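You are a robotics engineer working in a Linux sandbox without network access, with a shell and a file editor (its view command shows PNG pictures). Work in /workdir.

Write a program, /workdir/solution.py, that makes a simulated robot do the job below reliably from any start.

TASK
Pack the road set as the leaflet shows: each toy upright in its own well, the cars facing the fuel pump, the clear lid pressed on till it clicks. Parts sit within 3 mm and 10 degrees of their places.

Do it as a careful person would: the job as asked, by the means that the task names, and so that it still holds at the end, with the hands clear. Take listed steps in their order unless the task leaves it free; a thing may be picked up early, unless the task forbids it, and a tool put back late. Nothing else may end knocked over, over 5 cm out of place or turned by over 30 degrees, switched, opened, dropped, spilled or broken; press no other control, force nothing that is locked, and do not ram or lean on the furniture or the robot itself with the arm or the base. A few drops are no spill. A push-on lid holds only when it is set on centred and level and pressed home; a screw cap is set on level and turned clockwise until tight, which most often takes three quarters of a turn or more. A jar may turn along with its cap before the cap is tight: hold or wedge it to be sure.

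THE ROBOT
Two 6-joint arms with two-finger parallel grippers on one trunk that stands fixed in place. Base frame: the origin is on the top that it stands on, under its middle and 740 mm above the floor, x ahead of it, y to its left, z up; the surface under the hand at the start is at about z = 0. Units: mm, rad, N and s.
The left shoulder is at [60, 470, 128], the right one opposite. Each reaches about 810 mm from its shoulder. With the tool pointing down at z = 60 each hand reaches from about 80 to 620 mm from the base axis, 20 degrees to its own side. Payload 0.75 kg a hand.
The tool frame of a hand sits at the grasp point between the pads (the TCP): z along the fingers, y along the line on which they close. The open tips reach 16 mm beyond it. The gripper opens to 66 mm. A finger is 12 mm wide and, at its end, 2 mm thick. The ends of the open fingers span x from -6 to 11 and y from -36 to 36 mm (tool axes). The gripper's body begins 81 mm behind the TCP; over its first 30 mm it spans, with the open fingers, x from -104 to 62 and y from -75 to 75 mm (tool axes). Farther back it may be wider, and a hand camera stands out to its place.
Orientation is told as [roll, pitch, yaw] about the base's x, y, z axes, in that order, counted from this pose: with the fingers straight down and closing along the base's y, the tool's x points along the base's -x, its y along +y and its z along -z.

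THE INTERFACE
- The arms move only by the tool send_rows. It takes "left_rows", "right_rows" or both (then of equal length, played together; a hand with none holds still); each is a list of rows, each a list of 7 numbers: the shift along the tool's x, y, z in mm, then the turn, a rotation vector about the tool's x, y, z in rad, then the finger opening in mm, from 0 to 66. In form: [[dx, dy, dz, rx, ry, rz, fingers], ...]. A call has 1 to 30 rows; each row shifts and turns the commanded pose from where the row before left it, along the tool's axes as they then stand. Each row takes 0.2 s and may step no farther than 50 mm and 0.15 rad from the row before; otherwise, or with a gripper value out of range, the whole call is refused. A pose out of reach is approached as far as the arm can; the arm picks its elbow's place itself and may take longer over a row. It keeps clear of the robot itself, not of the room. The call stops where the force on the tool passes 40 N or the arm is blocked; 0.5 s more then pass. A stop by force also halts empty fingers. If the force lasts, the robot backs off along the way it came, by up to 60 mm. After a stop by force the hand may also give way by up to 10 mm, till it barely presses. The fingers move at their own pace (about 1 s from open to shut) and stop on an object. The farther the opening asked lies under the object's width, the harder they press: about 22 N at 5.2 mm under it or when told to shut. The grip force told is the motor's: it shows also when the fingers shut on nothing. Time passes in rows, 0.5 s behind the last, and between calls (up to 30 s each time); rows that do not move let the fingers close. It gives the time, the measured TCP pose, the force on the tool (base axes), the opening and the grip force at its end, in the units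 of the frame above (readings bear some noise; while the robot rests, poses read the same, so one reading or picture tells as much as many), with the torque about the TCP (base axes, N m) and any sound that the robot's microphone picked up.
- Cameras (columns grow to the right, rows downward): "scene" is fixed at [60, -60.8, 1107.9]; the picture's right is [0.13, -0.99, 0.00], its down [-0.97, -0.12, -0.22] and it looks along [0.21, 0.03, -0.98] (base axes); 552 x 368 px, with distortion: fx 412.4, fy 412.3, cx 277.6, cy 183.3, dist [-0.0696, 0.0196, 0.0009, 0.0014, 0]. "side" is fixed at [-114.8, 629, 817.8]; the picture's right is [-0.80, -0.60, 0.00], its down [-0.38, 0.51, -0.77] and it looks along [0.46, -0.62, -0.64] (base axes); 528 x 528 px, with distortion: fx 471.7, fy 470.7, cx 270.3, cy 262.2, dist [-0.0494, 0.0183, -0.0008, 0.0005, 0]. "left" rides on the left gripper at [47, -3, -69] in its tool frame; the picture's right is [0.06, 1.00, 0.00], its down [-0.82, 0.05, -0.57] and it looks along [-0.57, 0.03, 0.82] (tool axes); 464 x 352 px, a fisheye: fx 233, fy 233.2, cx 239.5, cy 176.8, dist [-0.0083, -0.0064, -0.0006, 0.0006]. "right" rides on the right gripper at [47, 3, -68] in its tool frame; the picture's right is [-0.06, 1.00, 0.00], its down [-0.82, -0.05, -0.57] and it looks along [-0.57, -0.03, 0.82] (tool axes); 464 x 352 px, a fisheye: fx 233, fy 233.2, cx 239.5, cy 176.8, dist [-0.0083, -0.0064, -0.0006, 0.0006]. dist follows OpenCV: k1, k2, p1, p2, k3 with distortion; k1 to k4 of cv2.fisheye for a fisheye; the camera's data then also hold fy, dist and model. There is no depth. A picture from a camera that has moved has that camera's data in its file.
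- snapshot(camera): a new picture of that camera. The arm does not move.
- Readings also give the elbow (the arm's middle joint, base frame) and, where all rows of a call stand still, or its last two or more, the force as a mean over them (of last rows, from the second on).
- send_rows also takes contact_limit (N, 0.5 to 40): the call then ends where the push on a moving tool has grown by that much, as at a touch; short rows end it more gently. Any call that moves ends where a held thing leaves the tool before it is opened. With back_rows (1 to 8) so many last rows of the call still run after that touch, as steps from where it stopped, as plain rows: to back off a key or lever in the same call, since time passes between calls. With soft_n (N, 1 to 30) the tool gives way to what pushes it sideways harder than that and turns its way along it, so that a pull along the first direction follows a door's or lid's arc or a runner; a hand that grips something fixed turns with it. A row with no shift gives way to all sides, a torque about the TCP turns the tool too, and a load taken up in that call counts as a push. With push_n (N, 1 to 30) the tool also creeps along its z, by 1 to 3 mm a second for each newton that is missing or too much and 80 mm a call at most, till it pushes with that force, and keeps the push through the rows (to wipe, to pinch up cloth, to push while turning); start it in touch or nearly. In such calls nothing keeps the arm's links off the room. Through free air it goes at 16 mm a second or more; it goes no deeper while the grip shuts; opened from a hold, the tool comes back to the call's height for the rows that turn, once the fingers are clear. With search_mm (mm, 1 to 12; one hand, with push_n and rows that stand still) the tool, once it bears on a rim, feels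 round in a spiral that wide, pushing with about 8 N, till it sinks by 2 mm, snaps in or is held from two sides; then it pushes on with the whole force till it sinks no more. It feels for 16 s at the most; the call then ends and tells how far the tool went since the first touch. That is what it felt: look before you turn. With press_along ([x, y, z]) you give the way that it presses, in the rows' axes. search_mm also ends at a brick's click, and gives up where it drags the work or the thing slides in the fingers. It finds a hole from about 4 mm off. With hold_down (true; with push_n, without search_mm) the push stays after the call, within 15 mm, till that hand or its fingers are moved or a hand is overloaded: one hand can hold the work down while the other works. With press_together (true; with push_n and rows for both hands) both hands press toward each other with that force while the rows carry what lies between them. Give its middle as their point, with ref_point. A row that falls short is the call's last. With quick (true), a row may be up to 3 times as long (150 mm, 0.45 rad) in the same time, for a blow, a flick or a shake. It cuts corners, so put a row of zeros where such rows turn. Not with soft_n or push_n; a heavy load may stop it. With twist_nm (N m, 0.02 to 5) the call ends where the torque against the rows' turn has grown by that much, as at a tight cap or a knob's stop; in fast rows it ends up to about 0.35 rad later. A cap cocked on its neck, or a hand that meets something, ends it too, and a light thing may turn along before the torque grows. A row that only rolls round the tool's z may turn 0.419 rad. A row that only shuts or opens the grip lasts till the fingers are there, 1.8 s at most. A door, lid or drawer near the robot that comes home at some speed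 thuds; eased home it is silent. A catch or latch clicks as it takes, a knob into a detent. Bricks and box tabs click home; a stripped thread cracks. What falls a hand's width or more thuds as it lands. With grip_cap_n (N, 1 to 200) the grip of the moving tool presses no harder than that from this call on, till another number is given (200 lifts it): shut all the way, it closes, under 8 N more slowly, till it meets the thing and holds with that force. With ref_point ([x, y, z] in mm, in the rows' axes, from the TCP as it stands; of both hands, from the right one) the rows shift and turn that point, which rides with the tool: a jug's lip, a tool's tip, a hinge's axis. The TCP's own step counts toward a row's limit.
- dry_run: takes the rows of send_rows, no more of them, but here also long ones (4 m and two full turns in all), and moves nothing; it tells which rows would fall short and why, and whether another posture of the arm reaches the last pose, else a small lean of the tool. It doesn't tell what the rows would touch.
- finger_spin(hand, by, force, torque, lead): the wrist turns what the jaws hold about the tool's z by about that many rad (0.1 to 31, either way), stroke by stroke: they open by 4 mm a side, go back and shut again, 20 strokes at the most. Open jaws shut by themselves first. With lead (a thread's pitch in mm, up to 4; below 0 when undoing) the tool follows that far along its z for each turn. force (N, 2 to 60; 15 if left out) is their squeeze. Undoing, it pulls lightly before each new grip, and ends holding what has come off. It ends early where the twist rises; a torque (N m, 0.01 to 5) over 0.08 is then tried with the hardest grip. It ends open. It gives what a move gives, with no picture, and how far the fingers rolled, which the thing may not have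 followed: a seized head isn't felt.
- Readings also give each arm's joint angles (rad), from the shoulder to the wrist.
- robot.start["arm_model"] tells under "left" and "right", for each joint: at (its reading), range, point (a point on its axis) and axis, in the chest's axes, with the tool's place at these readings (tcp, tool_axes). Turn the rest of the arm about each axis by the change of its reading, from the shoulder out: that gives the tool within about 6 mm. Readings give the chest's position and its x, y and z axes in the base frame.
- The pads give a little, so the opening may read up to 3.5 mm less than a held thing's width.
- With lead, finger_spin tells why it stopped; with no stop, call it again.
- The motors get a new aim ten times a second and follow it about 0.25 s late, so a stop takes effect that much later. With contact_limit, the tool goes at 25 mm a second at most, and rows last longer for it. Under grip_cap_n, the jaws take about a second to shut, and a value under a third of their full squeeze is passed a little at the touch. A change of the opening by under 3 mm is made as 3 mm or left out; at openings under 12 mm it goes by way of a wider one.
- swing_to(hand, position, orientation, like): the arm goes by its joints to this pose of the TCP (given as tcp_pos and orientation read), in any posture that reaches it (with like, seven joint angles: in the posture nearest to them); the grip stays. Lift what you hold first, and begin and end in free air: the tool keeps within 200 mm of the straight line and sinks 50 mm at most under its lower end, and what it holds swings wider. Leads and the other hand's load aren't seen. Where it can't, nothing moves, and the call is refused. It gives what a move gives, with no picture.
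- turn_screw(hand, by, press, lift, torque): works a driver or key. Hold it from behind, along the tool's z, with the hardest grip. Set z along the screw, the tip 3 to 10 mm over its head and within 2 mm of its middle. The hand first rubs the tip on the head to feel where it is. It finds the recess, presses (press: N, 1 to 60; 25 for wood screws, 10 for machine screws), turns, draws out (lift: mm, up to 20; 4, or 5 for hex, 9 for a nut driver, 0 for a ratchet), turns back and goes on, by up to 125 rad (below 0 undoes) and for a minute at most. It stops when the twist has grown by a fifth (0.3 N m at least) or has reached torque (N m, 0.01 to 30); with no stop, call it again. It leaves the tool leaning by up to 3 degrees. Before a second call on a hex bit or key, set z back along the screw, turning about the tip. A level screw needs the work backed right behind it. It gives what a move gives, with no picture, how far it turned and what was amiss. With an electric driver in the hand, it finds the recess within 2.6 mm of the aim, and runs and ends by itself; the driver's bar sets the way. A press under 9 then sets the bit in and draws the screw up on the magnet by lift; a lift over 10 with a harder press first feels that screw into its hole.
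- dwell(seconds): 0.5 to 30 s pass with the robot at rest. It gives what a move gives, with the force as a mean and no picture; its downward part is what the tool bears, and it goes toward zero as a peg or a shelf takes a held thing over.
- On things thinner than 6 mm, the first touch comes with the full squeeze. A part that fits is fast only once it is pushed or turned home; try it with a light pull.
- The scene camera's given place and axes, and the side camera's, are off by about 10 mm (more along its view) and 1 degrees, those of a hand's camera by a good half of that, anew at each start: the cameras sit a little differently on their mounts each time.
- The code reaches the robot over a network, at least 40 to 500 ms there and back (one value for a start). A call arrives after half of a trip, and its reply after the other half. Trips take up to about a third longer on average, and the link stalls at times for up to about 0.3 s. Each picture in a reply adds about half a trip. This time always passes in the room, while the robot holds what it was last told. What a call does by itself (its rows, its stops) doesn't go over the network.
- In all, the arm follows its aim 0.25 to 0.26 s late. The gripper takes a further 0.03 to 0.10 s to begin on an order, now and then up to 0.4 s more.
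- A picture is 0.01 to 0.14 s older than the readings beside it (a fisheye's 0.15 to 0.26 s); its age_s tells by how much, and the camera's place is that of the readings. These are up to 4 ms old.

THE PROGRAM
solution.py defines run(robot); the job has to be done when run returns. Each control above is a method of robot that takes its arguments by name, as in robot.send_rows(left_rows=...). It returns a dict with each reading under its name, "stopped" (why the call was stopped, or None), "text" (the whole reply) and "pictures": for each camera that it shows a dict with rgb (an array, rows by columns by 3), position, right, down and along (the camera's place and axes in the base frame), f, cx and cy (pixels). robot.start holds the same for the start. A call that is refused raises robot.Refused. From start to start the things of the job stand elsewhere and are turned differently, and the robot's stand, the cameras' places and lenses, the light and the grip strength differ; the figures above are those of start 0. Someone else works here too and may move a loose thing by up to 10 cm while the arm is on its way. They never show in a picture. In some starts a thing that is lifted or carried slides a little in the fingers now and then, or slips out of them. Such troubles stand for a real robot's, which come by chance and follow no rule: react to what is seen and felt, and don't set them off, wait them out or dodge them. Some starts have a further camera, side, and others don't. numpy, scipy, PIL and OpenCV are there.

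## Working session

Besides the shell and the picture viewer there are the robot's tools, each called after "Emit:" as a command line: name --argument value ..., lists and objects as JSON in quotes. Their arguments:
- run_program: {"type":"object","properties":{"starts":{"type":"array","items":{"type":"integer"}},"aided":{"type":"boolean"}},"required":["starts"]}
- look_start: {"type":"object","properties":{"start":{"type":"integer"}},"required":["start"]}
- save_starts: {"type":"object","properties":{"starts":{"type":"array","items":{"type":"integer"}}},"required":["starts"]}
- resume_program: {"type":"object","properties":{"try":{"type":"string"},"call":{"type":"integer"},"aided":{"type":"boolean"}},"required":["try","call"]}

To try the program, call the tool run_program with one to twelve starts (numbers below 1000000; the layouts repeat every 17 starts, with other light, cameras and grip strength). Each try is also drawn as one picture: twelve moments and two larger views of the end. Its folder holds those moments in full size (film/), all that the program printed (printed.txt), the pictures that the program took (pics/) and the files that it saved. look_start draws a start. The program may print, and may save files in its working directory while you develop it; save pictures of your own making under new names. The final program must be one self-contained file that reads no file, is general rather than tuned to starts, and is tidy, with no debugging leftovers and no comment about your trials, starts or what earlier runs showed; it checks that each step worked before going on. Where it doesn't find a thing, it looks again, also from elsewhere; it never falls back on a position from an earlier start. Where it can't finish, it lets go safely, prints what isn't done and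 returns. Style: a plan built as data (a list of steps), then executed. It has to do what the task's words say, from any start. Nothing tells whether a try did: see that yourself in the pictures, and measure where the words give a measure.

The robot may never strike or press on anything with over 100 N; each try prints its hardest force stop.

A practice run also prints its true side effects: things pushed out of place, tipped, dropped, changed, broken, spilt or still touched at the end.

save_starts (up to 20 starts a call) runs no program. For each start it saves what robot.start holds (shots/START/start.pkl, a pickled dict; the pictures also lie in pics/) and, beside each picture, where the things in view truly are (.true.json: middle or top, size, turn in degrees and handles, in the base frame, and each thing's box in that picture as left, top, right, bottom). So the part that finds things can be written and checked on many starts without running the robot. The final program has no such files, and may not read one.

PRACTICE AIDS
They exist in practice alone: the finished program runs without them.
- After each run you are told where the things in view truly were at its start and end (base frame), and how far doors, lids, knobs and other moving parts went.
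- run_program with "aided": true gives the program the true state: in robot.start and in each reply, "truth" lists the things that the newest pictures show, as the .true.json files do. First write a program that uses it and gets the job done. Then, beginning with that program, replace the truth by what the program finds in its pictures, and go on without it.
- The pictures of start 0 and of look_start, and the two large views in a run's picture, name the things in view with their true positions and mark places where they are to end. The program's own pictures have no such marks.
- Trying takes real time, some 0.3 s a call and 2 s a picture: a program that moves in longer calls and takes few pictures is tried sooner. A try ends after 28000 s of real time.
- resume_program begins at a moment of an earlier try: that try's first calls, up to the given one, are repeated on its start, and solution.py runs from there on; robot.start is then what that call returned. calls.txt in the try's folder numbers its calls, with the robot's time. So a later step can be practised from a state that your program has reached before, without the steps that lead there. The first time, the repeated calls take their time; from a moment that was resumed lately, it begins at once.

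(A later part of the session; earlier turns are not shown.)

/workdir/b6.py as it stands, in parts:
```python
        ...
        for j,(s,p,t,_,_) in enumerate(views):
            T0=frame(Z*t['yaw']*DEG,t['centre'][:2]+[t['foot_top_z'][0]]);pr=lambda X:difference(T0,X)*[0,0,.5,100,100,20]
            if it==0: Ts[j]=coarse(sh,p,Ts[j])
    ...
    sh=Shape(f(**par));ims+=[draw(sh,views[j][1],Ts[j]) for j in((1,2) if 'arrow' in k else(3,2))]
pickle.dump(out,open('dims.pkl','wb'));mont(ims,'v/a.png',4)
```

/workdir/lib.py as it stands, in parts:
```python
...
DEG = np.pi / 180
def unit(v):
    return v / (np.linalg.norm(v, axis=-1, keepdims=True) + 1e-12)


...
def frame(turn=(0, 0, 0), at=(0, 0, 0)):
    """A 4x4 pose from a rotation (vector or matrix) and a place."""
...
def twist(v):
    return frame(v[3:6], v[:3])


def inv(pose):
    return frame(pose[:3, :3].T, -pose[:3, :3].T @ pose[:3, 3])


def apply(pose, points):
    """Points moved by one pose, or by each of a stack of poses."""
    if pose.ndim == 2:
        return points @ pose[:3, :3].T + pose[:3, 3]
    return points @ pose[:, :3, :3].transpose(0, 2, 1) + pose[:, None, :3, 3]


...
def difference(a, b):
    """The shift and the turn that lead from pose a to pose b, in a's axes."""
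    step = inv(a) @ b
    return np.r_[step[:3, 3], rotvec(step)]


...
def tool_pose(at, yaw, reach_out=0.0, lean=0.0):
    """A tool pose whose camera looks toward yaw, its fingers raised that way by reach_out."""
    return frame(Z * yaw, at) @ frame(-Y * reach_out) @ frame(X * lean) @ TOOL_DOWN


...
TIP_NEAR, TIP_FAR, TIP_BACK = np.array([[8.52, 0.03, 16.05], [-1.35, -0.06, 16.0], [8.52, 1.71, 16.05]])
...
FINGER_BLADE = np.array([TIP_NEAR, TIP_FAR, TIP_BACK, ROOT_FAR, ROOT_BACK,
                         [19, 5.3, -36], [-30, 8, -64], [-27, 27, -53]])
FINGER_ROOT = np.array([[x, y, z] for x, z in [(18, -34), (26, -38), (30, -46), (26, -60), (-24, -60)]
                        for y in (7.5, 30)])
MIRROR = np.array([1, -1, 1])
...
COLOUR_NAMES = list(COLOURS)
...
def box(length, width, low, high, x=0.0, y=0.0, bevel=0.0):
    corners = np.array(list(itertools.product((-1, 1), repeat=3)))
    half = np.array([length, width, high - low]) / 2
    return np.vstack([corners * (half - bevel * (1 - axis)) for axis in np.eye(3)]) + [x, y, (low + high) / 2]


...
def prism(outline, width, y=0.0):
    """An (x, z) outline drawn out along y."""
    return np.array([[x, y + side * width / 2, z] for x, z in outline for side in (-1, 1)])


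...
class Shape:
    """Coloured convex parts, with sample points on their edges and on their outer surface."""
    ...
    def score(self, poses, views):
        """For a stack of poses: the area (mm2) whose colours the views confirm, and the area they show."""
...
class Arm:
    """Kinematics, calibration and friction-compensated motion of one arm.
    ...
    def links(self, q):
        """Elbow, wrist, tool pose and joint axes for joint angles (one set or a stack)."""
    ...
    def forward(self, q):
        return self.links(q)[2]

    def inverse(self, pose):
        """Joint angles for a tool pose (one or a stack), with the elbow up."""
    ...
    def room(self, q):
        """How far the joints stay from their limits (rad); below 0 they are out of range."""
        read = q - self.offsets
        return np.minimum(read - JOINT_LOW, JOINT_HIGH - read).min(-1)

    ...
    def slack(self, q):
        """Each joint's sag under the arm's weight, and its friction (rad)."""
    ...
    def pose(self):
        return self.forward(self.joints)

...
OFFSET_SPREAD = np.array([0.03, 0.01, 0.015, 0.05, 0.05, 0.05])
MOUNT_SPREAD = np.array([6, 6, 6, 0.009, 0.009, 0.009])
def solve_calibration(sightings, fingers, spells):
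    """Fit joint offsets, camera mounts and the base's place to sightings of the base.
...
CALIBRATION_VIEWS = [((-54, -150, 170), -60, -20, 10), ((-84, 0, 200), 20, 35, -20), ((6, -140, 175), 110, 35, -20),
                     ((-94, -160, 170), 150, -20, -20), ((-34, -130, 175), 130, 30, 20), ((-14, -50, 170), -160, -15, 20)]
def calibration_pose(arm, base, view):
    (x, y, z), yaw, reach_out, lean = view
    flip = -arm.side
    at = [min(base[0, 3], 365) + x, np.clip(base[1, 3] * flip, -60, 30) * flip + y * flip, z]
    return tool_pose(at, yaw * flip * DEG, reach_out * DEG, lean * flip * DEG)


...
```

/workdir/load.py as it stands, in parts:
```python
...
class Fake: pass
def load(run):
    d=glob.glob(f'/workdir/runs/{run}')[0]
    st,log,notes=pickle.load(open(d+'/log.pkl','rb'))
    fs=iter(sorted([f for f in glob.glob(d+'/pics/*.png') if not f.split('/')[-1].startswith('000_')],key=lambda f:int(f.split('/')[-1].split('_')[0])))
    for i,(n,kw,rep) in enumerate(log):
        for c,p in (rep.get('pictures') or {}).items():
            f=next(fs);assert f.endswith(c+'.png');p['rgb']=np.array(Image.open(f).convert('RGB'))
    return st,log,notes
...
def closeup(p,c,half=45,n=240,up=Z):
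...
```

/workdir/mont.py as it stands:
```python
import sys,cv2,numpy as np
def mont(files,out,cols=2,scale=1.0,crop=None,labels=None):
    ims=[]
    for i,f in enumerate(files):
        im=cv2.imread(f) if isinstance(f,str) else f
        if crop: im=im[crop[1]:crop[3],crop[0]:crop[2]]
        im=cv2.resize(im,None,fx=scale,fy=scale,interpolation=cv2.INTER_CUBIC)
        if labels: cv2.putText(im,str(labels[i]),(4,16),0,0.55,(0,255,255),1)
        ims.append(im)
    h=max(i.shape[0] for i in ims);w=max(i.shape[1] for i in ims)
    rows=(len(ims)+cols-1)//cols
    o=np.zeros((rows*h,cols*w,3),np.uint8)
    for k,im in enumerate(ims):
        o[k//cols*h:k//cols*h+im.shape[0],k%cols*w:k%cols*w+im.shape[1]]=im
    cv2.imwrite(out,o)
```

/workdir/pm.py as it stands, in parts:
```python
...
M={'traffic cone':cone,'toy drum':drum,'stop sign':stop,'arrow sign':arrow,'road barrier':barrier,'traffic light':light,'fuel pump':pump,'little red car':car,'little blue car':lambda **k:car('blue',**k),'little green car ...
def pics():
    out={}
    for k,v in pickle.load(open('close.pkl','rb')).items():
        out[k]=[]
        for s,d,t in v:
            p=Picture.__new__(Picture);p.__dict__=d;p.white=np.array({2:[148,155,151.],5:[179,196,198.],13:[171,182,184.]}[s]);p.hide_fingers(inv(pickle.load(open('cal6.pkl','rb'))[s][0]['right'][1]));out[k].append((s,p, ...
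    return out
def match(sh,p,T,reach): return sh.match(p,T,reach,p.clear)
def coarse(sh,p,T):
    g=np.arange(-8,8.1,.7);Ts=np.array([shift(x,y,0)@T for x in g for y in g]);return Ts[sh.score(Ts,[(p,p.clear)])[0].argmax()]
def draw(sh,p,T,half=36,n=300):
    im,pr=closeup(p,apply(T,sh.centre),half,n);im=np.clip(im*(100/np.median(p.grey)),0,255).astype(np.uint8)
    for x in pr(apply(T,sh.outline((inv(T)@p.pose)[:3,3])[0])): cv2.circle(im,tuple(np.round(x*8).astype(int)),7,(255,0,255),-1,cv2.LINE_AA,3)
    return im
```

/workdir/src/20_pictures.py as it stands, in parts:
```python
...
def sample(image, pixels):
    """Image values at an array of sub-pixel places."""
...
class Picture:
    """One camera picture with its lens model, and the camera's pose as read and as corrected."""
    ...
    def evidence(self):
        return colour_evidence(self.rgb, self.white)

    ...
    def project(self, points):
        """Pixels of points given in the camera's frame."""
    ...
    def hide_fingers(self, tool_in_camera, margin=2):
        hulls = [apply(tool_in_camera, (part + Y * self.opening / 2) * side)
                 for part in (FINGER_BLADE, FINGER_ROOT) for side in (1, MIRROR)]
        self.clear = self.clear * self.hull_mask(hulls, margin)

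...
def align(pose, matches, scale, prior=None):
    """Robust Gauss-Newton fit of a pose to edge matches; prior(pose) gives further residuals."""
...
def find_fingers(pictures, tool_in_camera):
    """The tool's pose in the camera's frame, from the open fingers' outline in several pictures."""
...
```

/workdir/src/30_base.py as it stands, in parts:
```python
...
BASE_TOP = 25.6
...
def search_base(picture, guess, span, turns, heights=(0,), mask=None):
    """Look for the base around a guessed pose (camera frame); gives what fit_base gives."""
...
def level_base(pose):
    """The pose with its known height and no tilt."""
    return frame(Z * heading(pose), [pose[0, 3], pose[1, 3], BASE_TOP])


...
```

View /workdir/v/a.png

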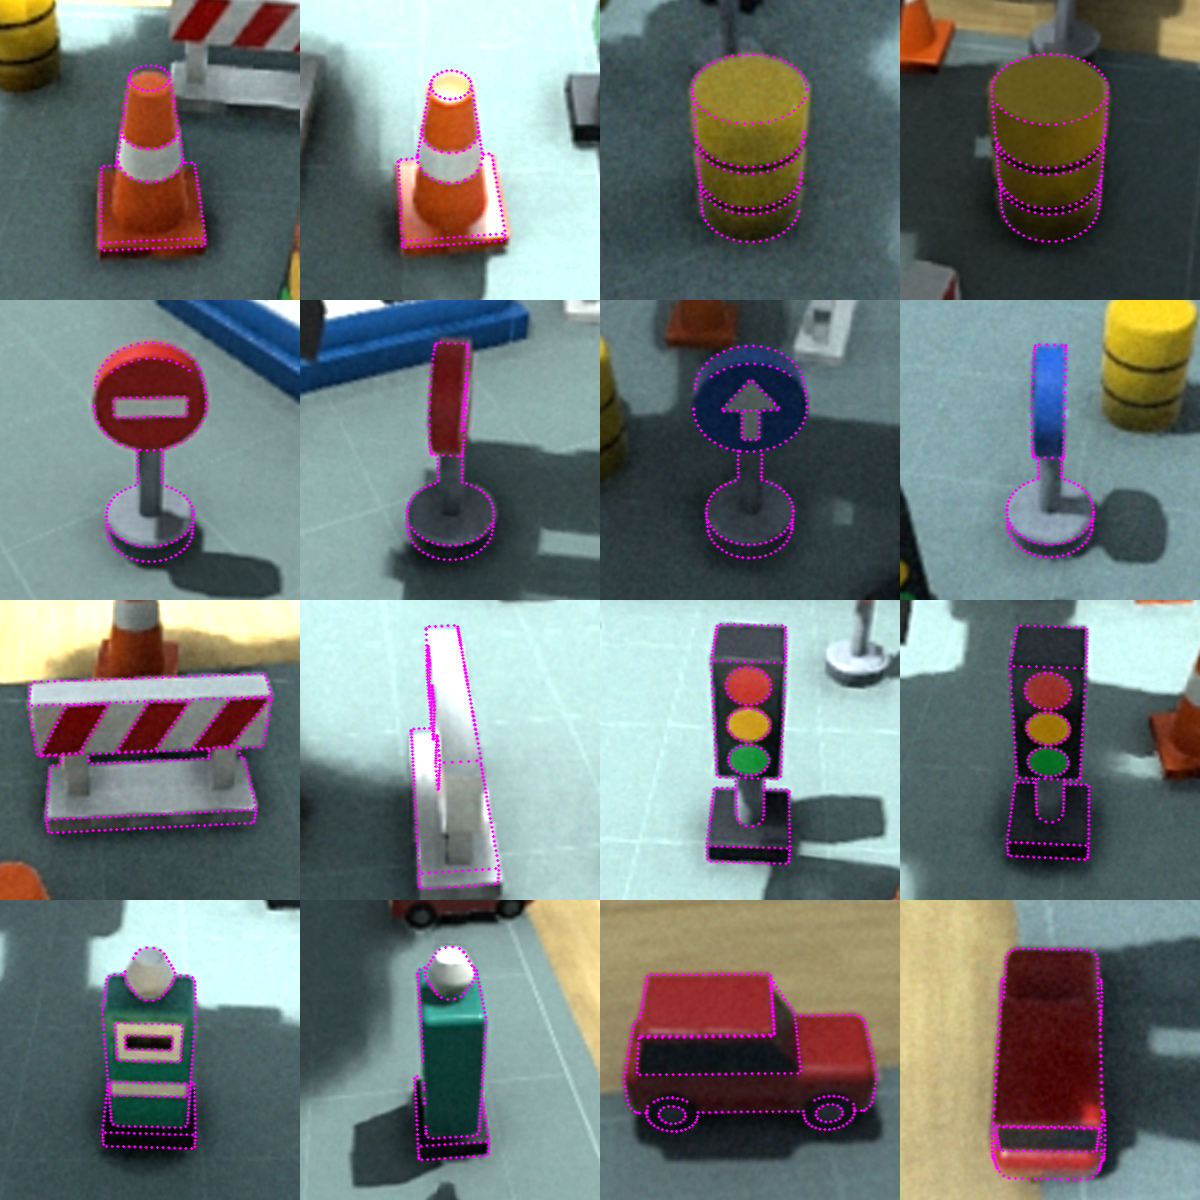

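```bash
cd /workdir; cat > b8.py <<'E'
from pm import *
D=pickle.load(open('dims.pkl','rb'));CAL=pickle.load(open('cal6.pkl','rb'))
tips=np.array([TIP_NEAR+Y*33,TIP_NEAR-Y*33]);TB={2:(354,20,-90),5:(354,20,-90),13:(358,87,-9)}
for s in(2,5,13):
    r=Fake();r.start=pickle.load(open(f'runs/006_start{s}/log.pkl','rb'))[0];a=Arm(r,'right');fits,B,S,F=CAL[s]
    obs=[]
    for k,(par,views) in D.items():
        for ss,i,kk,t,T,q,sc in views:
            if ss==s and not(s==13 and 'cone' in k): h=t['size'][2]/2;obs.append((k,q,apply(T,Z*h),np.array(t['centre'][:2]+[t['foot_top_z'][0]+h]),apply(T,Z*h+Z*10)))
    S=[(q,f) for h,q,f in S if h=='right'];Q=np.array([q for q,_ in S]+[o[1] for o in obs]);sag=np.array([a.slack(q)[0] for q in Q]);names=list(D)
    for name,fl,ha,sc_,dz in[('offsets',0,0,0,0),('+dz',0,0,0,1),('flex',1,0,0,1),('harm',0,1,0,1),('scale',0,0,1,1),('flex+harm',1,1,0,1)]:
        def parts(v):
            q=Q+v[:6]*OFFSET_SPREAD+fl*sag*v[12:18]*.5+ha*.01*(np.sin(Q)*v[18:24]+np.cos(Q)*v[24:30])+sc_*.01*Q*v[18:24];M=a.read_mount@twist(v[6:12]*MOUNT_SPREAD);C=a.forward(q)@M
            Bv=frame(Z*(TB[s][2]+v[32]*.3)*DEG,[TB[s][0]+v[30]*.3,TB[s][1]+v[31]*.3,BASE_TOP+v[33]])
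            rb=np.array([difference(Bv,c@f) for c,(q,f) in zip(C,S)])
            rt=[]
            for c,o in zip(C[6:],obs):
                d=apply(inv(c),o[3]+Z*dz*v[34+names.index(o[0])]*3)-o[2];u=unit(o[2]);x=unit(np.cross(Y,u));rt.append([d@x,d@np.cross(u,x),d@u])
            return rb,np.array(rt),(apply(M@F['right'],tips)-tips)
        def res(v):
            rb,rt,rf=parts(v);rt=(rt/[.5,.5,2.]).ravel();return np.r_[(rb/[.3,.3,.4,.002,.002,.001]).ravel(),rt/(1+rt**2/9)**.25,rf.ravel()/.25,v]
        o=least_squares(res,np.zeros(42),method='lm');rb,rt,rf=parts(o.x);v=o.x
        print(s,f'{name:10s} cost {o.cost:.0f} base',np.sqrt((rb**2).mean(0))*[1,1,1,1e3,1e3,1e3],'toy',np.sqrt((rt**2).mean(0)),'top',round(v[33],1),'flex',v[12:18]*.5*fl,'dz',(v[34:]*3*dz).round(1))
        if ha or sc_: print('       ',v[18:30]*10)
print(names)
E
python b8.py
```

```text
2 offsets    cost 236 base [0.21 0.38 0.13 2.71 4.7  0.8 ] toy [1.36 2.08 2.8 ] top -1.8 flex [0. 0. 0. 0. 0. 0.] dz [0. 0. 0. 0. 0. 0. 0. 0.]
2 +dz        cost 210 base [0.18 0.36 0.19 3.58 3.28 0.54] toy [1.3  1.88 3.38] top -0.2 flex [0. 0. 0. 0. 0. 0.] dz [4.  1.8 1.9 0.  2.  1.7 1.6 0.5]
2 flex       cost 207 base [0.16 0.34 0.09 3.96 3.44 0.57] toy [1.31 1.86 3.35] top -0.2 flex [ 0.    0.12  0.63  0.32 -0.12  0.  ] dz [4.4 2.2 2.2 0.  2.3 2.1 2.  0.7]
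2 harm       cost 174 base [0.17 0.28 0.15 2.69 3.16 0.67] toy [1.23 1.81 3.09] top 0.5 flex [0. 0. 0. 0. 0. 0.] dz [4.4 1.9 2.3 0.  2.3 2.3 2.2 1.4]
        [10.84  0.06  0.53  1.61 -6.97  0.37  1.3   4.54  3.02 -6.08 -0.04 -1.3 ]
2 scale      cost 179 base [0.22 0.35 0.24 2.9  3.42 0.69] toy [1.19 1.8  3.34] top 0.7 flex [0. 0. 0. 0. 0. 0.] dz [5.  2.7 2.8 0.  2.9 2.8 2.5 1.6]
        [ 6.32 -1.05 -2.65  2.09 -1.43  0.03  0.    0.    0.    0.    0.    0.  ]
2 flex+harm  cost 172 base [0.14 0.26 0.15 2.65 3.22 0.64] toy [1.22 1.81 3.02] top 0.5 flex [ 0.   -0.13  0.69 -0.36  0.32  0.  ] dz [4.4 2.  2.4 0.  2.4 2.4 2.2 1.4]
        [10.73  3.67 -0.08  0.17 -6.03  0.28  0.9   5.48  2.18 -6.13 -1.15 -1.12]
5 offsets    cost 86 base [0.53 0.49 0.5  3.18 1.14 1.19] toy [0.94 0.77 1.71] top -1.3 flex [0. 0. 0. 0. 0. 0.] dz [0. 0. 0. 0. 0. 0. 0. 0.]
5 +dz        cost 84 base [0.52 0.49 0.5  3.19 1.08 1.13] toy [0.96 0.72 1.61] top -1.4 flex [0. 0. 0. 0. 0. 0.] dz [ 0.  -0.4  0.1  0.5  0.  -0.8 -0.   0. ]
5 flex       cost 57 base [0.33 0.32 0.26 1.76 1.72 0.98] toy [0.75 0.64 1.5 ] top -1.5 flex [ 0.   -0.17  0.46 -1.1   0.62  0.  ] dz [ 0.  -0.7 -0.   0.   0.  -1.2 -0.4  0. ]
5 harm       cost 38 base [0.33 0.19 0.23 1.99 1.93 0.25] toy [0.53 0.45 1.52] top -2.2 flex [0. 0. 0. 0. 0. 0.] dz [ 0.  -1.5 -0.6 -0.7  0.  -1.7 -1.   0. ]
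        [-4.85 -3.13 -4.54  2.76  1.9   0.96  1.75  3.57  0.38  7.05  2.45 -1.93]
5 scale      cost 41 base [0.3  0.23 0.22 2.27 1.99 0.8 ] toy [0.52 0.45 1.51] top -2.3 flex [0. 0. 0. 0. 0. 0.] dz [ 0.  -1.6 -0.7 -0.7  0.  -1.8 -0.9  0. ]
        [-4.75 -2.97  0.84  2.64 -0.91  0.42  0.    0.    0.    0.    0.    0.  ]
5 flex+harm  cost 37 base [0.32 0.19 0.21 2.04 1.8  0.32] toy [0.52 0.45 1.48] top -2.2 flex [ 0.    0.2   0.42 -0.07  0.16  0.  ] dz [ 0.  -1.4 -0.4 -0.5  0.  -1.5 -0.9  0. ]
        [-4.92 -5.23 -4.66  2.35  2.63  0.91  1.7   3.17 -0.26  6.97  1.62 -1.8 ]
13 offsets    cost 141 base [0.37 0.42 0.26 3.05 2.83 2.41] toy [0.82 2.34 3.05] top -1.1 flex [0. 0. 0. 0. 0. 0.] dz [0. 0. 0. 0. 0. 0. 0. 0.]
13 +dz        cost 128 base [0.41 0.42 0.31 2.04 3.11 2.14] toy [0.82 1.94 3.42] top 0.3 flex [0. 0. 0. 0. 0. 0.] dz [0.  2.7 0.  0.  2.1 0.  1.  0.2]
13 flex       cost 119 base [0.4  0.36 0.29 2.37 3.21 1.91] toy [0.79 1.92 3.41] top 0.2 flex [ 0.    0.05  0.5   0.85 -0.26  0.  ] dz [0.  3.  0.  0.  2.4 0.  1.2 0.4]
13 harm       cost 104 base [0.26 0.4  0.29 2.27 2.8  1.36] toy [0.7 2.  3.4] top 0.7 flex [0. 0. 0. 0. 0. 0.] dz [0.  3.1 0.  0.  2.7 0.  1.6 0.9]
        [ 7.04  1.65  7.38 -3.3  -8.19 -0.87  1.16 -4.72 -1.14 11.75 -3.64 -1.25]
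13 scale      cost 111 base [0.43 0.41 0.33 2.56 3.21 1.31] toy [0.77 1.84 3.48] top 0.5 flex [0. 0. 0. 0. 0. 0.] dz [0.  3.1 0.  0.  2.6 0.  1.2 0.5]
        [ 1.25  0.12 -0.04 -3.41  0.77 -0.67  0.    0.    0.    0.    0.    0.  ]
13 flex+harm  cost 101 base [0.25 0.37 0.26 2.4  2.72 1.32] toy [0.68 1.98 3.31] top 0.7 flex [ 0.   -0.02  0.53 -0.47  0.55  0.  ] dz [0.  3.1 0.  0.  2.8 0.  1.6 0.9]
        [ 7.14  3.09  6.93 -5.17 -7.26 -0.96  1.08 -4.55 -1.86 11.28 -5.   -1.08]
['traffic cone', 'toy drum', 'stop sign', 'arrow sign', 'road barrier', 'traffic light', 'fuel pump', 'little red car']
```

```bash
cd /workdir; sed -i "s/        if ha or sc_: print.*/        if name=='offsets' and s!=5:\n            for o,r in zip(obs,rt): print('    ',o[0][-8:].rjust(8),o[1],o[3],r,o[2].round(0))/; s/        print(s,f'{name:10s}/        if name=='offsets': print(s,f'{name:10s}/" b8.py; python b8.py | cut -c1-150
```

```text
2 offsets    cost 236 base [0.21 0.38 0.13 2.71 4.7  0.8 ] toy [1.36 2.08 2.8 ] top -1.8 flex [0. 0. 0. 0. 0. 0.] dz [0. 0. 0. 0. 0. 0. 0. 0.]
     fic cone [ 0.57 -0.25  2.42 -0.47  0.52  0.78] [ 377. -325.   31.] [-0.64 -1.28 -3.54] [ 12. -45. 139.]
     fic cone [ 0.07  0.08  2.05  0.52  1.11 -1.89] [ 377. -325.   31.] [-1.26 -2.76 -6.38] [  9. -37. 153.]
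     fic cone [ 0.38  0.31  1.66  0.02  1.5  -2.88] [ 377. -325.   31.] [ 0.37 -2.56 -6.15] [ -7. -39. 145.]
     fic cone [ 0.73  0.25  1.8  -0.5   1.39  2.34] [ 377. -325.   31.] [ 0.84 -1.92 -3.51] [ -2. -46. 133.]
     toy drum [-0.1   0.22  1.85  0.47  1.24 -1.99] [ 425. -383.   28.] [-1.93 -1.42 -3.1 ] [  6. -40. 155.]
     toy drum [ 0.55  0.26  1.79 -0.56  1.32  2.18] [ 425. -383.   28.] [ 1.84 -0.5  -2.62] [ -1. -50. 135.]
     toy drum [ 0.27 -0.2   2.37 -0.18  0.44  0.24] [ 425. -383.   28.] [ 0.08  0.52 -1.19] [ 13. -46. 142.]
     top sign [ 0.73  0.36  1.56 -0.12  1.37  2.88] [ 378.  -200.    36.5] [0.66 8.45 1.51] [ -9. -49. 119.]
     top sign [ 0.99  0.23  1.83 -0.65  1.1   1.82] [ 378.  -200.    36.5] [-0.49 -0.42 -0.86] [  6. -46. 120.]
     top sign [ 0.57 -0.01  2.16  0.36  0.55 -0.75] [ 378.  -200.    36.5] [-0.37  0.09 -3.76] [ 15. -40. 137.]
     top sign [ 0.47  0.47  1.45  0.37  1.5  -2.19] [ 378.  -200.    36.5] [ 0.32 -0.93 -0.61] [ -0. -34. 141.]
      barrier [ 0.55 -0.39  2.54 -0.56  0.6   0.98] [ 350. -375.   28.] [-0.21  0.86  1.43] [  9. -47. 137.]
      barrier [-0.11 -0.07  2.23  0.52  1.08 -1.89] [ 350. -375.   28.] [-2.1  -0.95 -0.81] [  9. -40. 150.]
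      barrier [ 0.21  0.33  1.68  0.07  1.62 -2.86] [ 350. -375.   28.] [ 0.24 -4.05 -6.16] [ -6. -40. 154.]
      barrier [ 0.64  0.17  1.93 -0.46  1.4   2.44] [ 350. -375.   28.] [ 1.46 -0.25  0.08] [ -4. -48. 134.]
     ic light [ 0.45  0.37  1.61  0.15  1.61 -2.69] [ 343.  -281.    38.5] [ 0.58 -0.9  -1.34] [ -7. -37. 133.]
     ic light [ 0.83  0.3   1.74 -0.41  1.5   2.52] [ 343.  -281.    38.5] [ 0.61  0.3  -1.26] [ -3. -44. 122.]
     ic light [ 0.85 -0.19  2.36 -0.68  0.68  1.31] [ 343.  -281.    38.5] [-1.03  0.29 -0.96] [  9. -42. 124.]
     ic light [ 0.25 -0.05  2.21  0.57  0.93 -1.64] [ 343.  -281.    38.5] [-0.86 -0.85 -1.87] [  9. -37. 136.]
     uel pump [ 0.69 -0.34  2.5   0.53  0.69 -1.19] [ 226.  -222.    36.5] [-0.41 -1.17 -1.77] [ 11. -39. 136.]
     uel pump [ 0.71  0.17  1.91  0.28  1.44 -2.45] [ 226.  -222.    36.5] [ 1.32 -0.64 -1.17] [ -4. -38. 138.]
     uel pump [ 1.14  0.27  1.78 -0.25  1.57  2.84] [ 226.  -222.    36.5] [-0.02  0.95  0.5 ] [ -5. -44. 127.]
     uel pump [ 1.39 -0.17  2.33 -0.69  0.98  1.82] [ 226.  -222.    36.5] [-1.62 -0.08 -1.4 ] [  6. -46. 126.]
      red car [ 0.49  0.01  2.14  0.14  1.46 -2.74] [ 207.  -332.    23.5] [ 1.45 -0.98 -1.74] [ -3. -44. 154.]
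      red car [ 1.1  -0.03  2.18 -0.32  1.43  2.73] [ 207.  -332.    23.5] [ 0.94  1.21 -0.92] [ -3. -49. 145.]
      red car [ 0.95  0.53  1.36  0.3   1.62 -2.37] [216.  -96.   23.5] [ 1.64  1.07 -0.38] [ -4. -44. 155.]
      red car [ 1.32  0.64  1.17 -0.28  1.79  2.75] [216.  -96.   23.5] [-1.81  1.8  -0.94] [ -5. -49. 143.]
      red car [ 1.37  0.14  1.92 -0.45  0.97  1.43] [216.  -96.   23.5] [ 4.21 -0.96 -3.22] [  3. -51. 137.]
      red car [ 0.95 -0.03  2.18  0.52  0.67 -1.16] [216.  -96.   23.5] [ 1.51 -0.51 -4.23] [  9. -45. 157.]
5 offsets    cost 86 base [0.53 0.49 0.5  3.18 1.14 1.19] toy [0.94 0.77 1.71] top -1.3 flex [0. 0. 0. 0. 0. 0.] dz [0. 0. 0. 0. 0. 0. 0. 0.]
13 offsets    cost 141 base [0.37 0.42 0.26 3.05 2.83 2.41] toy [0.82 2.34 3.05] top -1.1 flex [0. 0. 0. 0. 0. 0.] dz [0. 0. 0. 0. 0. 0. 0. 0.]
     toy drum [ 0.43  0.47  1.45  0.2   1.71 -2.76] [ 356. -281.   28.] [ 1.45 -0.96 -0.89] [ -2. -45. 137.]
     toy drum [ 0.83  0.34  1.67 -0.35  1.53  2.46] [ 356. -281.   28.] [-0.99 -0.31 -2.16] [  2. -47. 136.]
     toy drum [ 0.8  -0.21  2.38 -0.57  0.67  1.18] [ 356. -281.   28.] [-0.53 -6.36 -6.66] [  4. -43. 141.]
     toy drum [ 0.17  0.01  2.13  0.62  1.03 -1.75] [ 356. -281.   28.] [ 0.47 -2.33 -3.74] [  3. -44. 141.]
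      barrier [ 1.27  0.22  1.84 -0.58  1.11  1.78] [ 301. -120.   28.] [ 0.06 -5.96 -4.24] [  2. -43. 139.]
      barrier [ 0.78  0.    2.14  0.5   0.61 -0.9 ] [ 301. -120.   28.] [-0.02 -0.25 -1.13] [  5. -46. 135.]
      barrier [ 0.71  0.55  1.32  0.42  1.61 -2.25] [ 301. -120.   28.] [ 0.96 -1.17 -0.85] [  1. -45. 137.]
      barrier [ 1.06  0.76  0.95 -0.15  1.94  2.84] [ 301. -120.   28.] [-0.27 -0.17  0.19] [ -0. -46. 134.]
     uel pump [ 0.84  0.15  1.95  0.53  1.25 -2.05] [ 186.  -148.    36.5] [ 0.01 -0.34  0.15] [  1. -41. 125.]
     uel pump [ 1.52  0.16  1.93 -0.49  1.31  2.17] [ 186.  -148.    36.5] [ 0.89 -0.73 -2.58] [  1. -44. 124.]
     uel pump [ 1.19 -0.28  2.44 -0.08  0.47  0.15] [ 186.  -148.    36.5] [ 1.02  0.65 -1.33] [  4. -44. 124.]
      red car [ 0.95 -0.34  2.4   0.11  0.94 -0.53] [ 184.  -251.    23.5] [ 0.83  0.85 -2.22] [  3. -48. 134.]
      red car [ 0.67  0.06  2.07  0.38  1.42 -2.46] [ 184.  -251.    23.5] [ 0.4   0.11 -1.96] [  1. -50. 144.]
      red car [ 1.11 -0.12  2.19 -0.05  1.25  2.85] [ 184.  -251.    23.5] [-1.22 -0.19 -3.05] [  1. -49. 134.]
      red car [ 1.61 -0.26  2.42 -0.57  1.15  2.04] [ 184.  -251.    23.5] [ 1.35 -0.92 -4.64] [  2. -51. 145.]
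      red car [ 1.13  0.21  1.86  0.59  0.85 -1.29] [142.    0.   14.5] [-0.27  1.04 -4.07] [  4. -55. 157.]
['traffic cone', 'toy drum', 'stop sign', 'arrow sign', 'road barrier', 'traffic light', 'fuel pump', 'little red car']
```

```bash
cd /workdir; cat > b9.py <<'E'
from pm import *
from mont import mont
V=pics();D=pickle.load(open('dims.pkl','rb'));ims=[];ev=[]
for k,j in[('stop sign',0),('road barrier',2),('road barrier',4),('toy drum',9),('little red car',8),('traffic cone',2)]:
    s,i,kk,t,T,_,sc=D[k][1][j];p=[p for ss,p,_ in V[kk] if ss==s and p.index==i][0];sh=Shape(M[kk](**D[k][0]));W=p.pose@T
    ims.append(draw(sh,p,W,36,230));keep=p.rgb;p.evidence
    c={'stop sign':'red','road barrier':'white','toy drum':'yellow','little red car':'blue','traffic cone':'orange'}[k]
    for lst,c in((ev,c),):
        p.rgb=np.repeat(p.evidence[...,COLOUR_NAMES.index(c)][...,None]*127+128,3,2);lst.append(closeup(p,apply(W,sh.centre),36,230)[0])
    p.rgb=keep
mont(ims+ev,'v/a.png',6)
E
python b9.py
```

```text
(no output)
```

View /workdir/v/a.png

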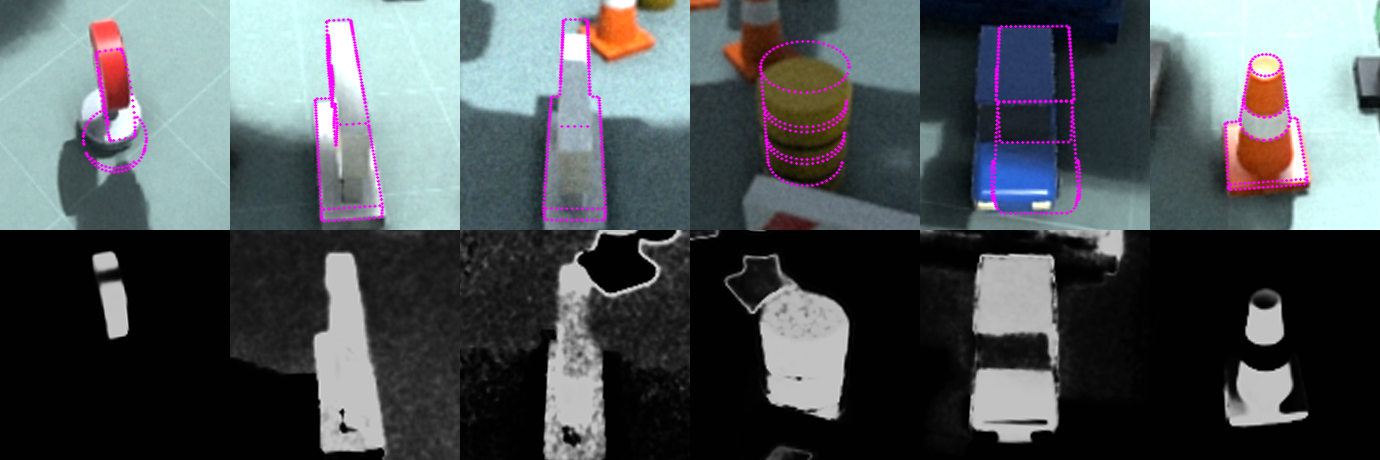

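```bash
cd /workdir; cat > b10.py <<'E'
from pm import *
from mont import mont
import time
V=pics();D=pickle.load(open('dims.pkl','rb'));ims=[];ev=[]
for k,j in[('stop sign',0),('road barrier',2),('road barrier',4),('toy drum',9),('little red car',8),('traffic cone',2)]:
    s,i,kk,t,T,_,sc=D[k][1][j];p=[p for ss,p,_ in V[kk] if ss==s and p.index==i][0];sh=Shape(M[kk](**D[k][0]))
    t0=time.time();pts,ar,col,shown=sh.surface;print(k,time.time()-t0,np.bincount(col),np.linalg.norm(ar,axis=1).sum(),shown.mean())
    T0=frame(Z*t['yaw']*DEG,t['centre'][:2]+[t['foot_top_z'][0]]);T=coarse(sh,p,T0);print(sh.score(np.array([T]),[(p,p.clear)]))
    ims.append(draw(sh,p,T,36,230))
    for r in(3,2,2): T=align(T,[match(sh,p,T,r)],.6,lambda X:difference(T0,X)*[0,0,1,100,100,20])
    ev.append(draw(sh,p,T,36,230))
mont(ims+ev,'v/a.png',6)
E
python b10.py
```

```text
stop sign 0.07728385925292969 [110   0   0   0   0   0  21 109] 3168.1827570300975 0.4865833333333333
(array([-40.75]), array([514.58]))
road barrier 0.11301183700561523 [ 40   0   0   0   0   0 200] 6021.688855383782 0.4525
(array([411.48]), array([833.44]))
road barrier 0.08114910125732422 [ 40   0   0   0   0   0 200] 6021.688855383782 0.4525
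(array([249.6]), array([894.3]))
toy drum 0.05590486526489258 [  0   0 214   0   0   0   0   0  26] 4073.310061280168 0.5142777777777777
(array([150.76]), array([1061.24]))
little red car 0.06006789207458496 [  0   0   0   0   0 134   0   5 101] 6210.26613829991 0.4688333333333333
(array([506.73]), array([1415.82]))
traffic cone 0.05704045295715332 [  0 208   0   0   0   0  32] 3322.471482628826 0.4870555555555556
(array([-21.33]), array([781.19]))
```

View /workdir/v/a.png

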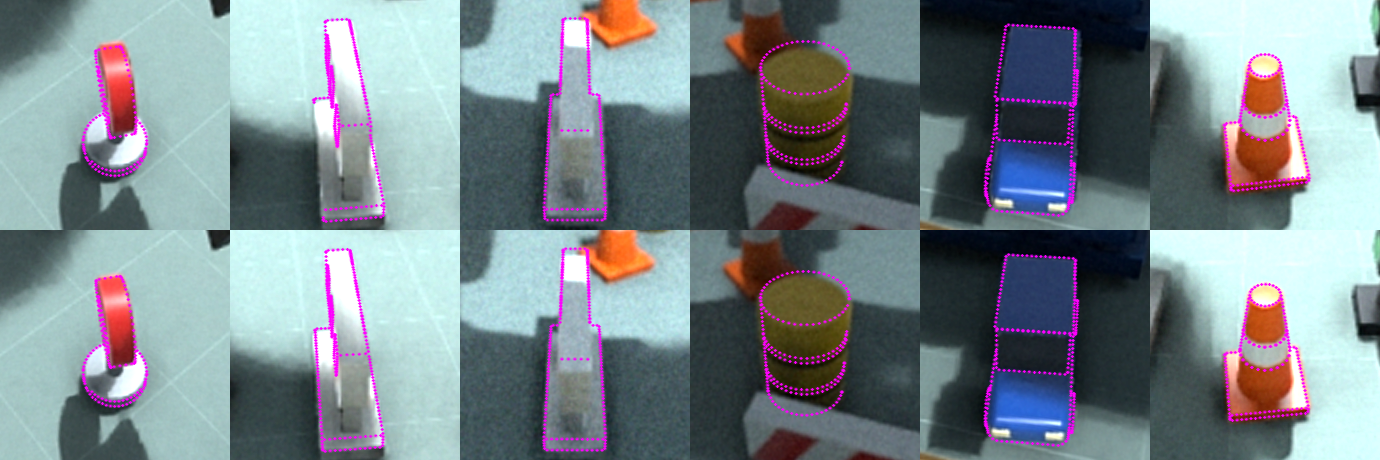

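```bash
cd /workdir; cat > des2.py <<'E'
from load import *
st=pickle.load(open('shots/0/start.pkl','rb'));r=Fake();r.start=st
A={h:Arm(r,h) for h in('right','left')};p=Picture(st['pictures']['right']);p.opening=66;p.hide_fingers(inv(A['right'].mount),14);p.clear=cv2.erode(p.clear,np.ones((21,21)))
rng=np.random.default_rng(0);B=frame(Z*-np.pi/2,[354,20,25])
G=np.array([[x,y,25] for x in range(20,541,25) for y in range(-500,221,25) if np.hypot(x,y)>75 and np.hypot(x-60,y+470)>125 and not(275<x<435 and -110<y<150)]+[[x,y,80] for x in(300,340,380) for y in(240,300,360)]*3,float)
def info(a,T):
    C=T@a.mount;d=G-C[:3,3];D=np.linalg.norm(d,axis=1);u=d/D[:,None];ok=(sample(p.clear,p.project(apply(inv(C),G)))>.99)&(u[:,2]<-.55)
    t=np.clip(-(C[:2,3]@d[:,:2].T)/(d[:,:2]**2).sum(1),0,1);ok&=np.linalg.norm(C[:2,3]+t[:,None]*d[:,:2],axis=1)>50
    return (np.eye(3)-u[:,:,None]*u[:,None])*(ok*(220/np.maximum(D,200))**4)[:,None,None]
I=np.eye(3)*.05+sum(info(a,calibration_pose(a,B,v)) for a in A.values() for v in CALIBRATION_VIEWS)
C=[]
while len(C)<2500:
    a=A['right' if rng.random()<.7 else'left'];at=np.array([rng.integers(10,46)*10,rng.integers(-48,46)*10,rng.integers(15,22)*10]);yaw=rng.integers(-12,12)*15;ro=rng.integers(-1,3)*10
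    T=tool_pose(at,yaw*DEG,ro*DEG);q=a.inverse(T)
    if a.room(q)<.15 or q[2]<.8: continue
    e,w,_,_=a.links(q);body=apply(T,np.array([[x,y,z] for x in(-104,0,62) for y in(-75,0,75) for z in(-81,-150)]))
    if body[:,0].max()>490 or np.hypot(*body[:,:2].T).min()<90 or w[0]>430 or np.hypot(body[:,0]-60,body[:,1]-a.side*470).min()<150: continue
    if np.hypot(*(w+(e-w)*np.linspace(0,1,8)[:,None])[:,:2].T).min()<110: continue
    C.append((a.name,at.tolist(),int(yaw),int(ro),info(a,T),q))
val=lambda I:np.trace(np.linalg.inv(I),axis1=-2,axis2=-1).mean(-1)
S=[];Is=np.array([c[4] for c in C],np.float32)
for n in range(10): S.append(val(I+Is[S].sum(0)+Is).argmin())
for k in list(range(10))*2: S[k]=val(I+Is[S].sum(0)-Is[S[k]]+Is).argmin()
J=I+Is[S].sum(0);t=np.trace(np.linalg.inv(J),axis1=1,axis2=2);print(val(J),np.percentile(t,[50,90,99]),G[np.argsort(-t)[:6]].tolist())
for s in sorted(S,key=lambda s:(C[s][0],C[s][5][5])): print(C[s][:4],C[s][5])
E
python des2.py; python - <<'E'
from mont import mont
mont([f'shots/{i}/pics/000_scene.png' for i in (1,3,4,6,8,9,12,13,14,15,16,10)],'v/a.png',3,crop=(60,0,520,200),labels=(1,3,4,6,8,9,12,13,14,15,16,10))
E
```

```text
5.071705521300331 [ 3.71  9.78 23.46] [[520.0, 150.0, 25.0], [495.0, 150.0, 25.0], [520.0, 175.0, 25.0], [520.0, -100.0, 25.0], [520.0, 200.0, 25.0], [145.0, -375.0, 25.0]]
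('left', [160, -10, 200], 15, -10) [-1.29  0.48  0.99 -0.18  1.67 -1.57]
('left', [130, 180, 160], -90, 20) [-1.26 -0.38  2.23 -0.13  0.97  0.36]
('left', [370, 280, 200], -135, 0) [-0.55  0.02  1.64  0.    1.48  1.81]
('right', [430, -340, 160], -180, -10) [ 0.37  0.03  1.78 -0.07  1.17 -2.75]
('right', [180, -230, 190], -150, 20) [ 0.99 -0.09  1.84  0.16  1.7  -2.68]
('right', [380, -220, 190], 165, -10) [ 0.73  0.1   1.59 -0.15  1.36 -2.12]
('right', [380, -440, 170], 105, 0) [ 0.09 -0.1   1.89  0.    1.36 -1.74]
('right', [330, -460, 150], 75, 20) [-0.22 -0.28  2.17  0.37  1.25 -1.64]
('right', [220, -300, 190], 60, -10) [ 0.85 -0.29  2.02 -0.03  1.59 -0.2 ]
('right', [120, -170, 200], 0, -10) [ 1.27 -0.14  1.83  0.17  1.5   1.25]
```

View /workdir/v/a.png

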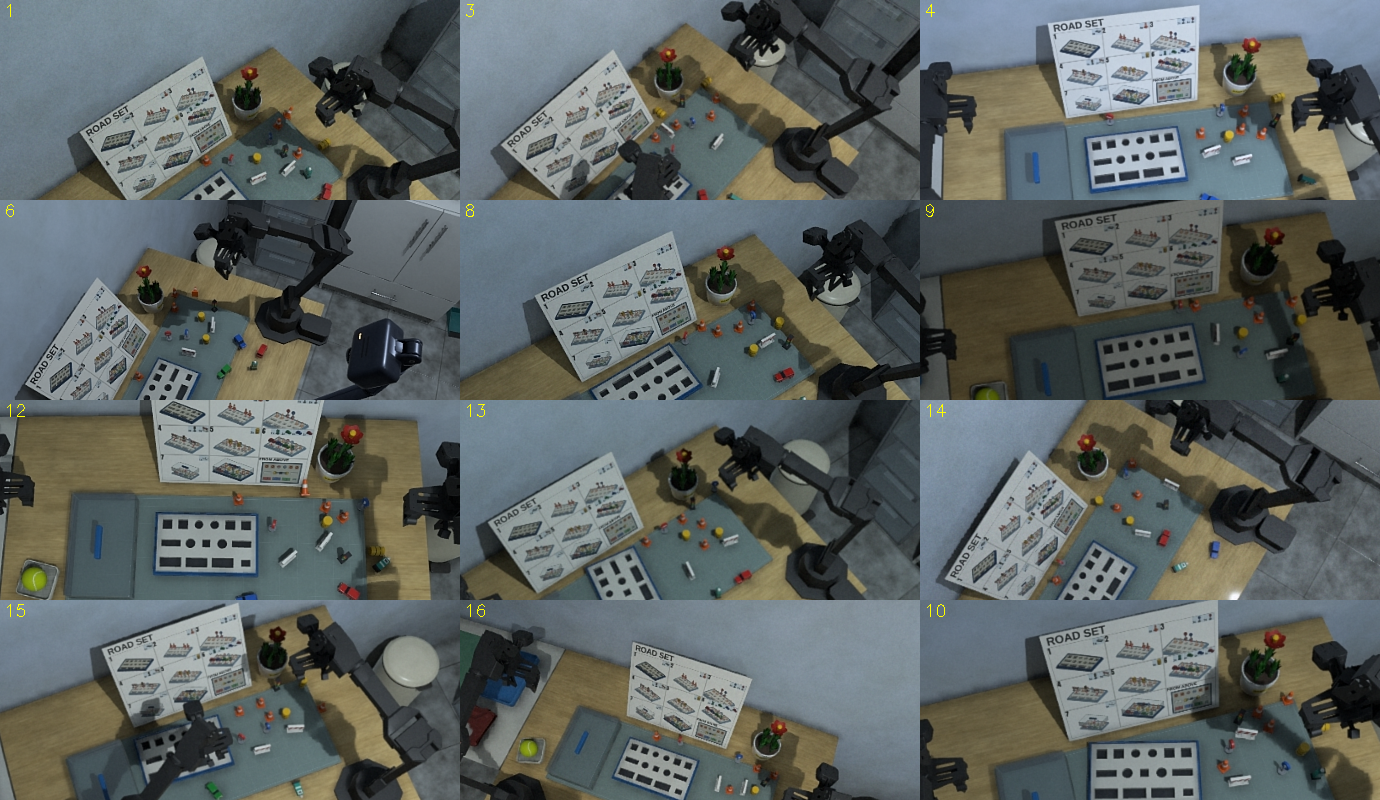

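```bash
cd /workdir; cat > b11.py <<'E'
from load import *
from mont import mont
st,log=pickle.load(open('runs/005_start5/log.pkl','rb'));r=Fake();r.start=st;A={h:Arm(r,h) for h in('right','left')}
S=[];F={}
p=Picture(st['pictures']['scene']);f=search_base(p,inv(p.pose)@frame(at=[340,20,BASE_TOP]),150,np.arange(0,360,5)*DEG);B=level_base(p.pose@f[0])
def pc(i,h):
    a=A[h];p=Picture(log[i]['pictures'][h]);p.arm=a;p.opening=66;a.reply=log[i-1];p.joints=a.joints-a.offsets;p.pose=a.pose@a.mount;return p
for h,a in A.items():
    P=[pc(i,h) for i,d in enumerate(log) if d['tag']=='cal' and d.get('pictures') and h in d['pictures']][:10];F[a],q=find_fingers(P,inv(a.mount))
    for p in P:
        p.hide_fingers(F[a]);f=search_base(p,inv(p.pose)@B,100,np.arange(-16,17,4)*DEG,(-15,15))
        if f[2]>.7: S.append((p,f[0]))
fits,B,m=solve_calibration(S,F,[0]*len(S))
for a,(o,mt) in fits.items(): a.offsets,a.mount=o,mt
out=[]
for i,d in enumerate(log):
    if d['tag']=='cross' and d.get('pictures'):
        p=pc(i,'left');A['right'].reply=log[i-1];T=A['right'].pose;out.append((p.__dict__|{'arm':None},T,log[i-1]['right_width']))
pickle.dump(out,open('cross.pkl','wb'))
E
python b11.py; cat > b12.py <<'E'
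from load import *
from mont import mont
ims=[]
parts=[box(56,150,-111,-81,x=0),box(32,30,-100,-58,x=46),prism([(-104,-100),(-70,-85),(-20,-111),(-20,-150),(-95,-135)],50),box(70,90,-200,-111)]
for d,T,w in pickle.load(open('cross.pkl','rb')):
    if w<60: continue
    p=Picture.__new__(Picture);p.__dict__=d;im,pr=closeup(p,apply(T,np.array([-15,0,-80.])),130,560);im=(255*(im/255.)**.55).astype(np.uint8)
    for P in parts+[(q+Y*w/2)*s for q in(FINGER_BLADE,FINGER_ROOT) for s in(1,MIRROR)]: cv2.polylines(im,[cv2.convexHull(pr(apply(T,P)).astype(np.int32))],1,(0,255,255),1)
    ims.append(im)
mont(ims,'v/a.png',2)
E
python b12.py
```

```text
(no output)
```

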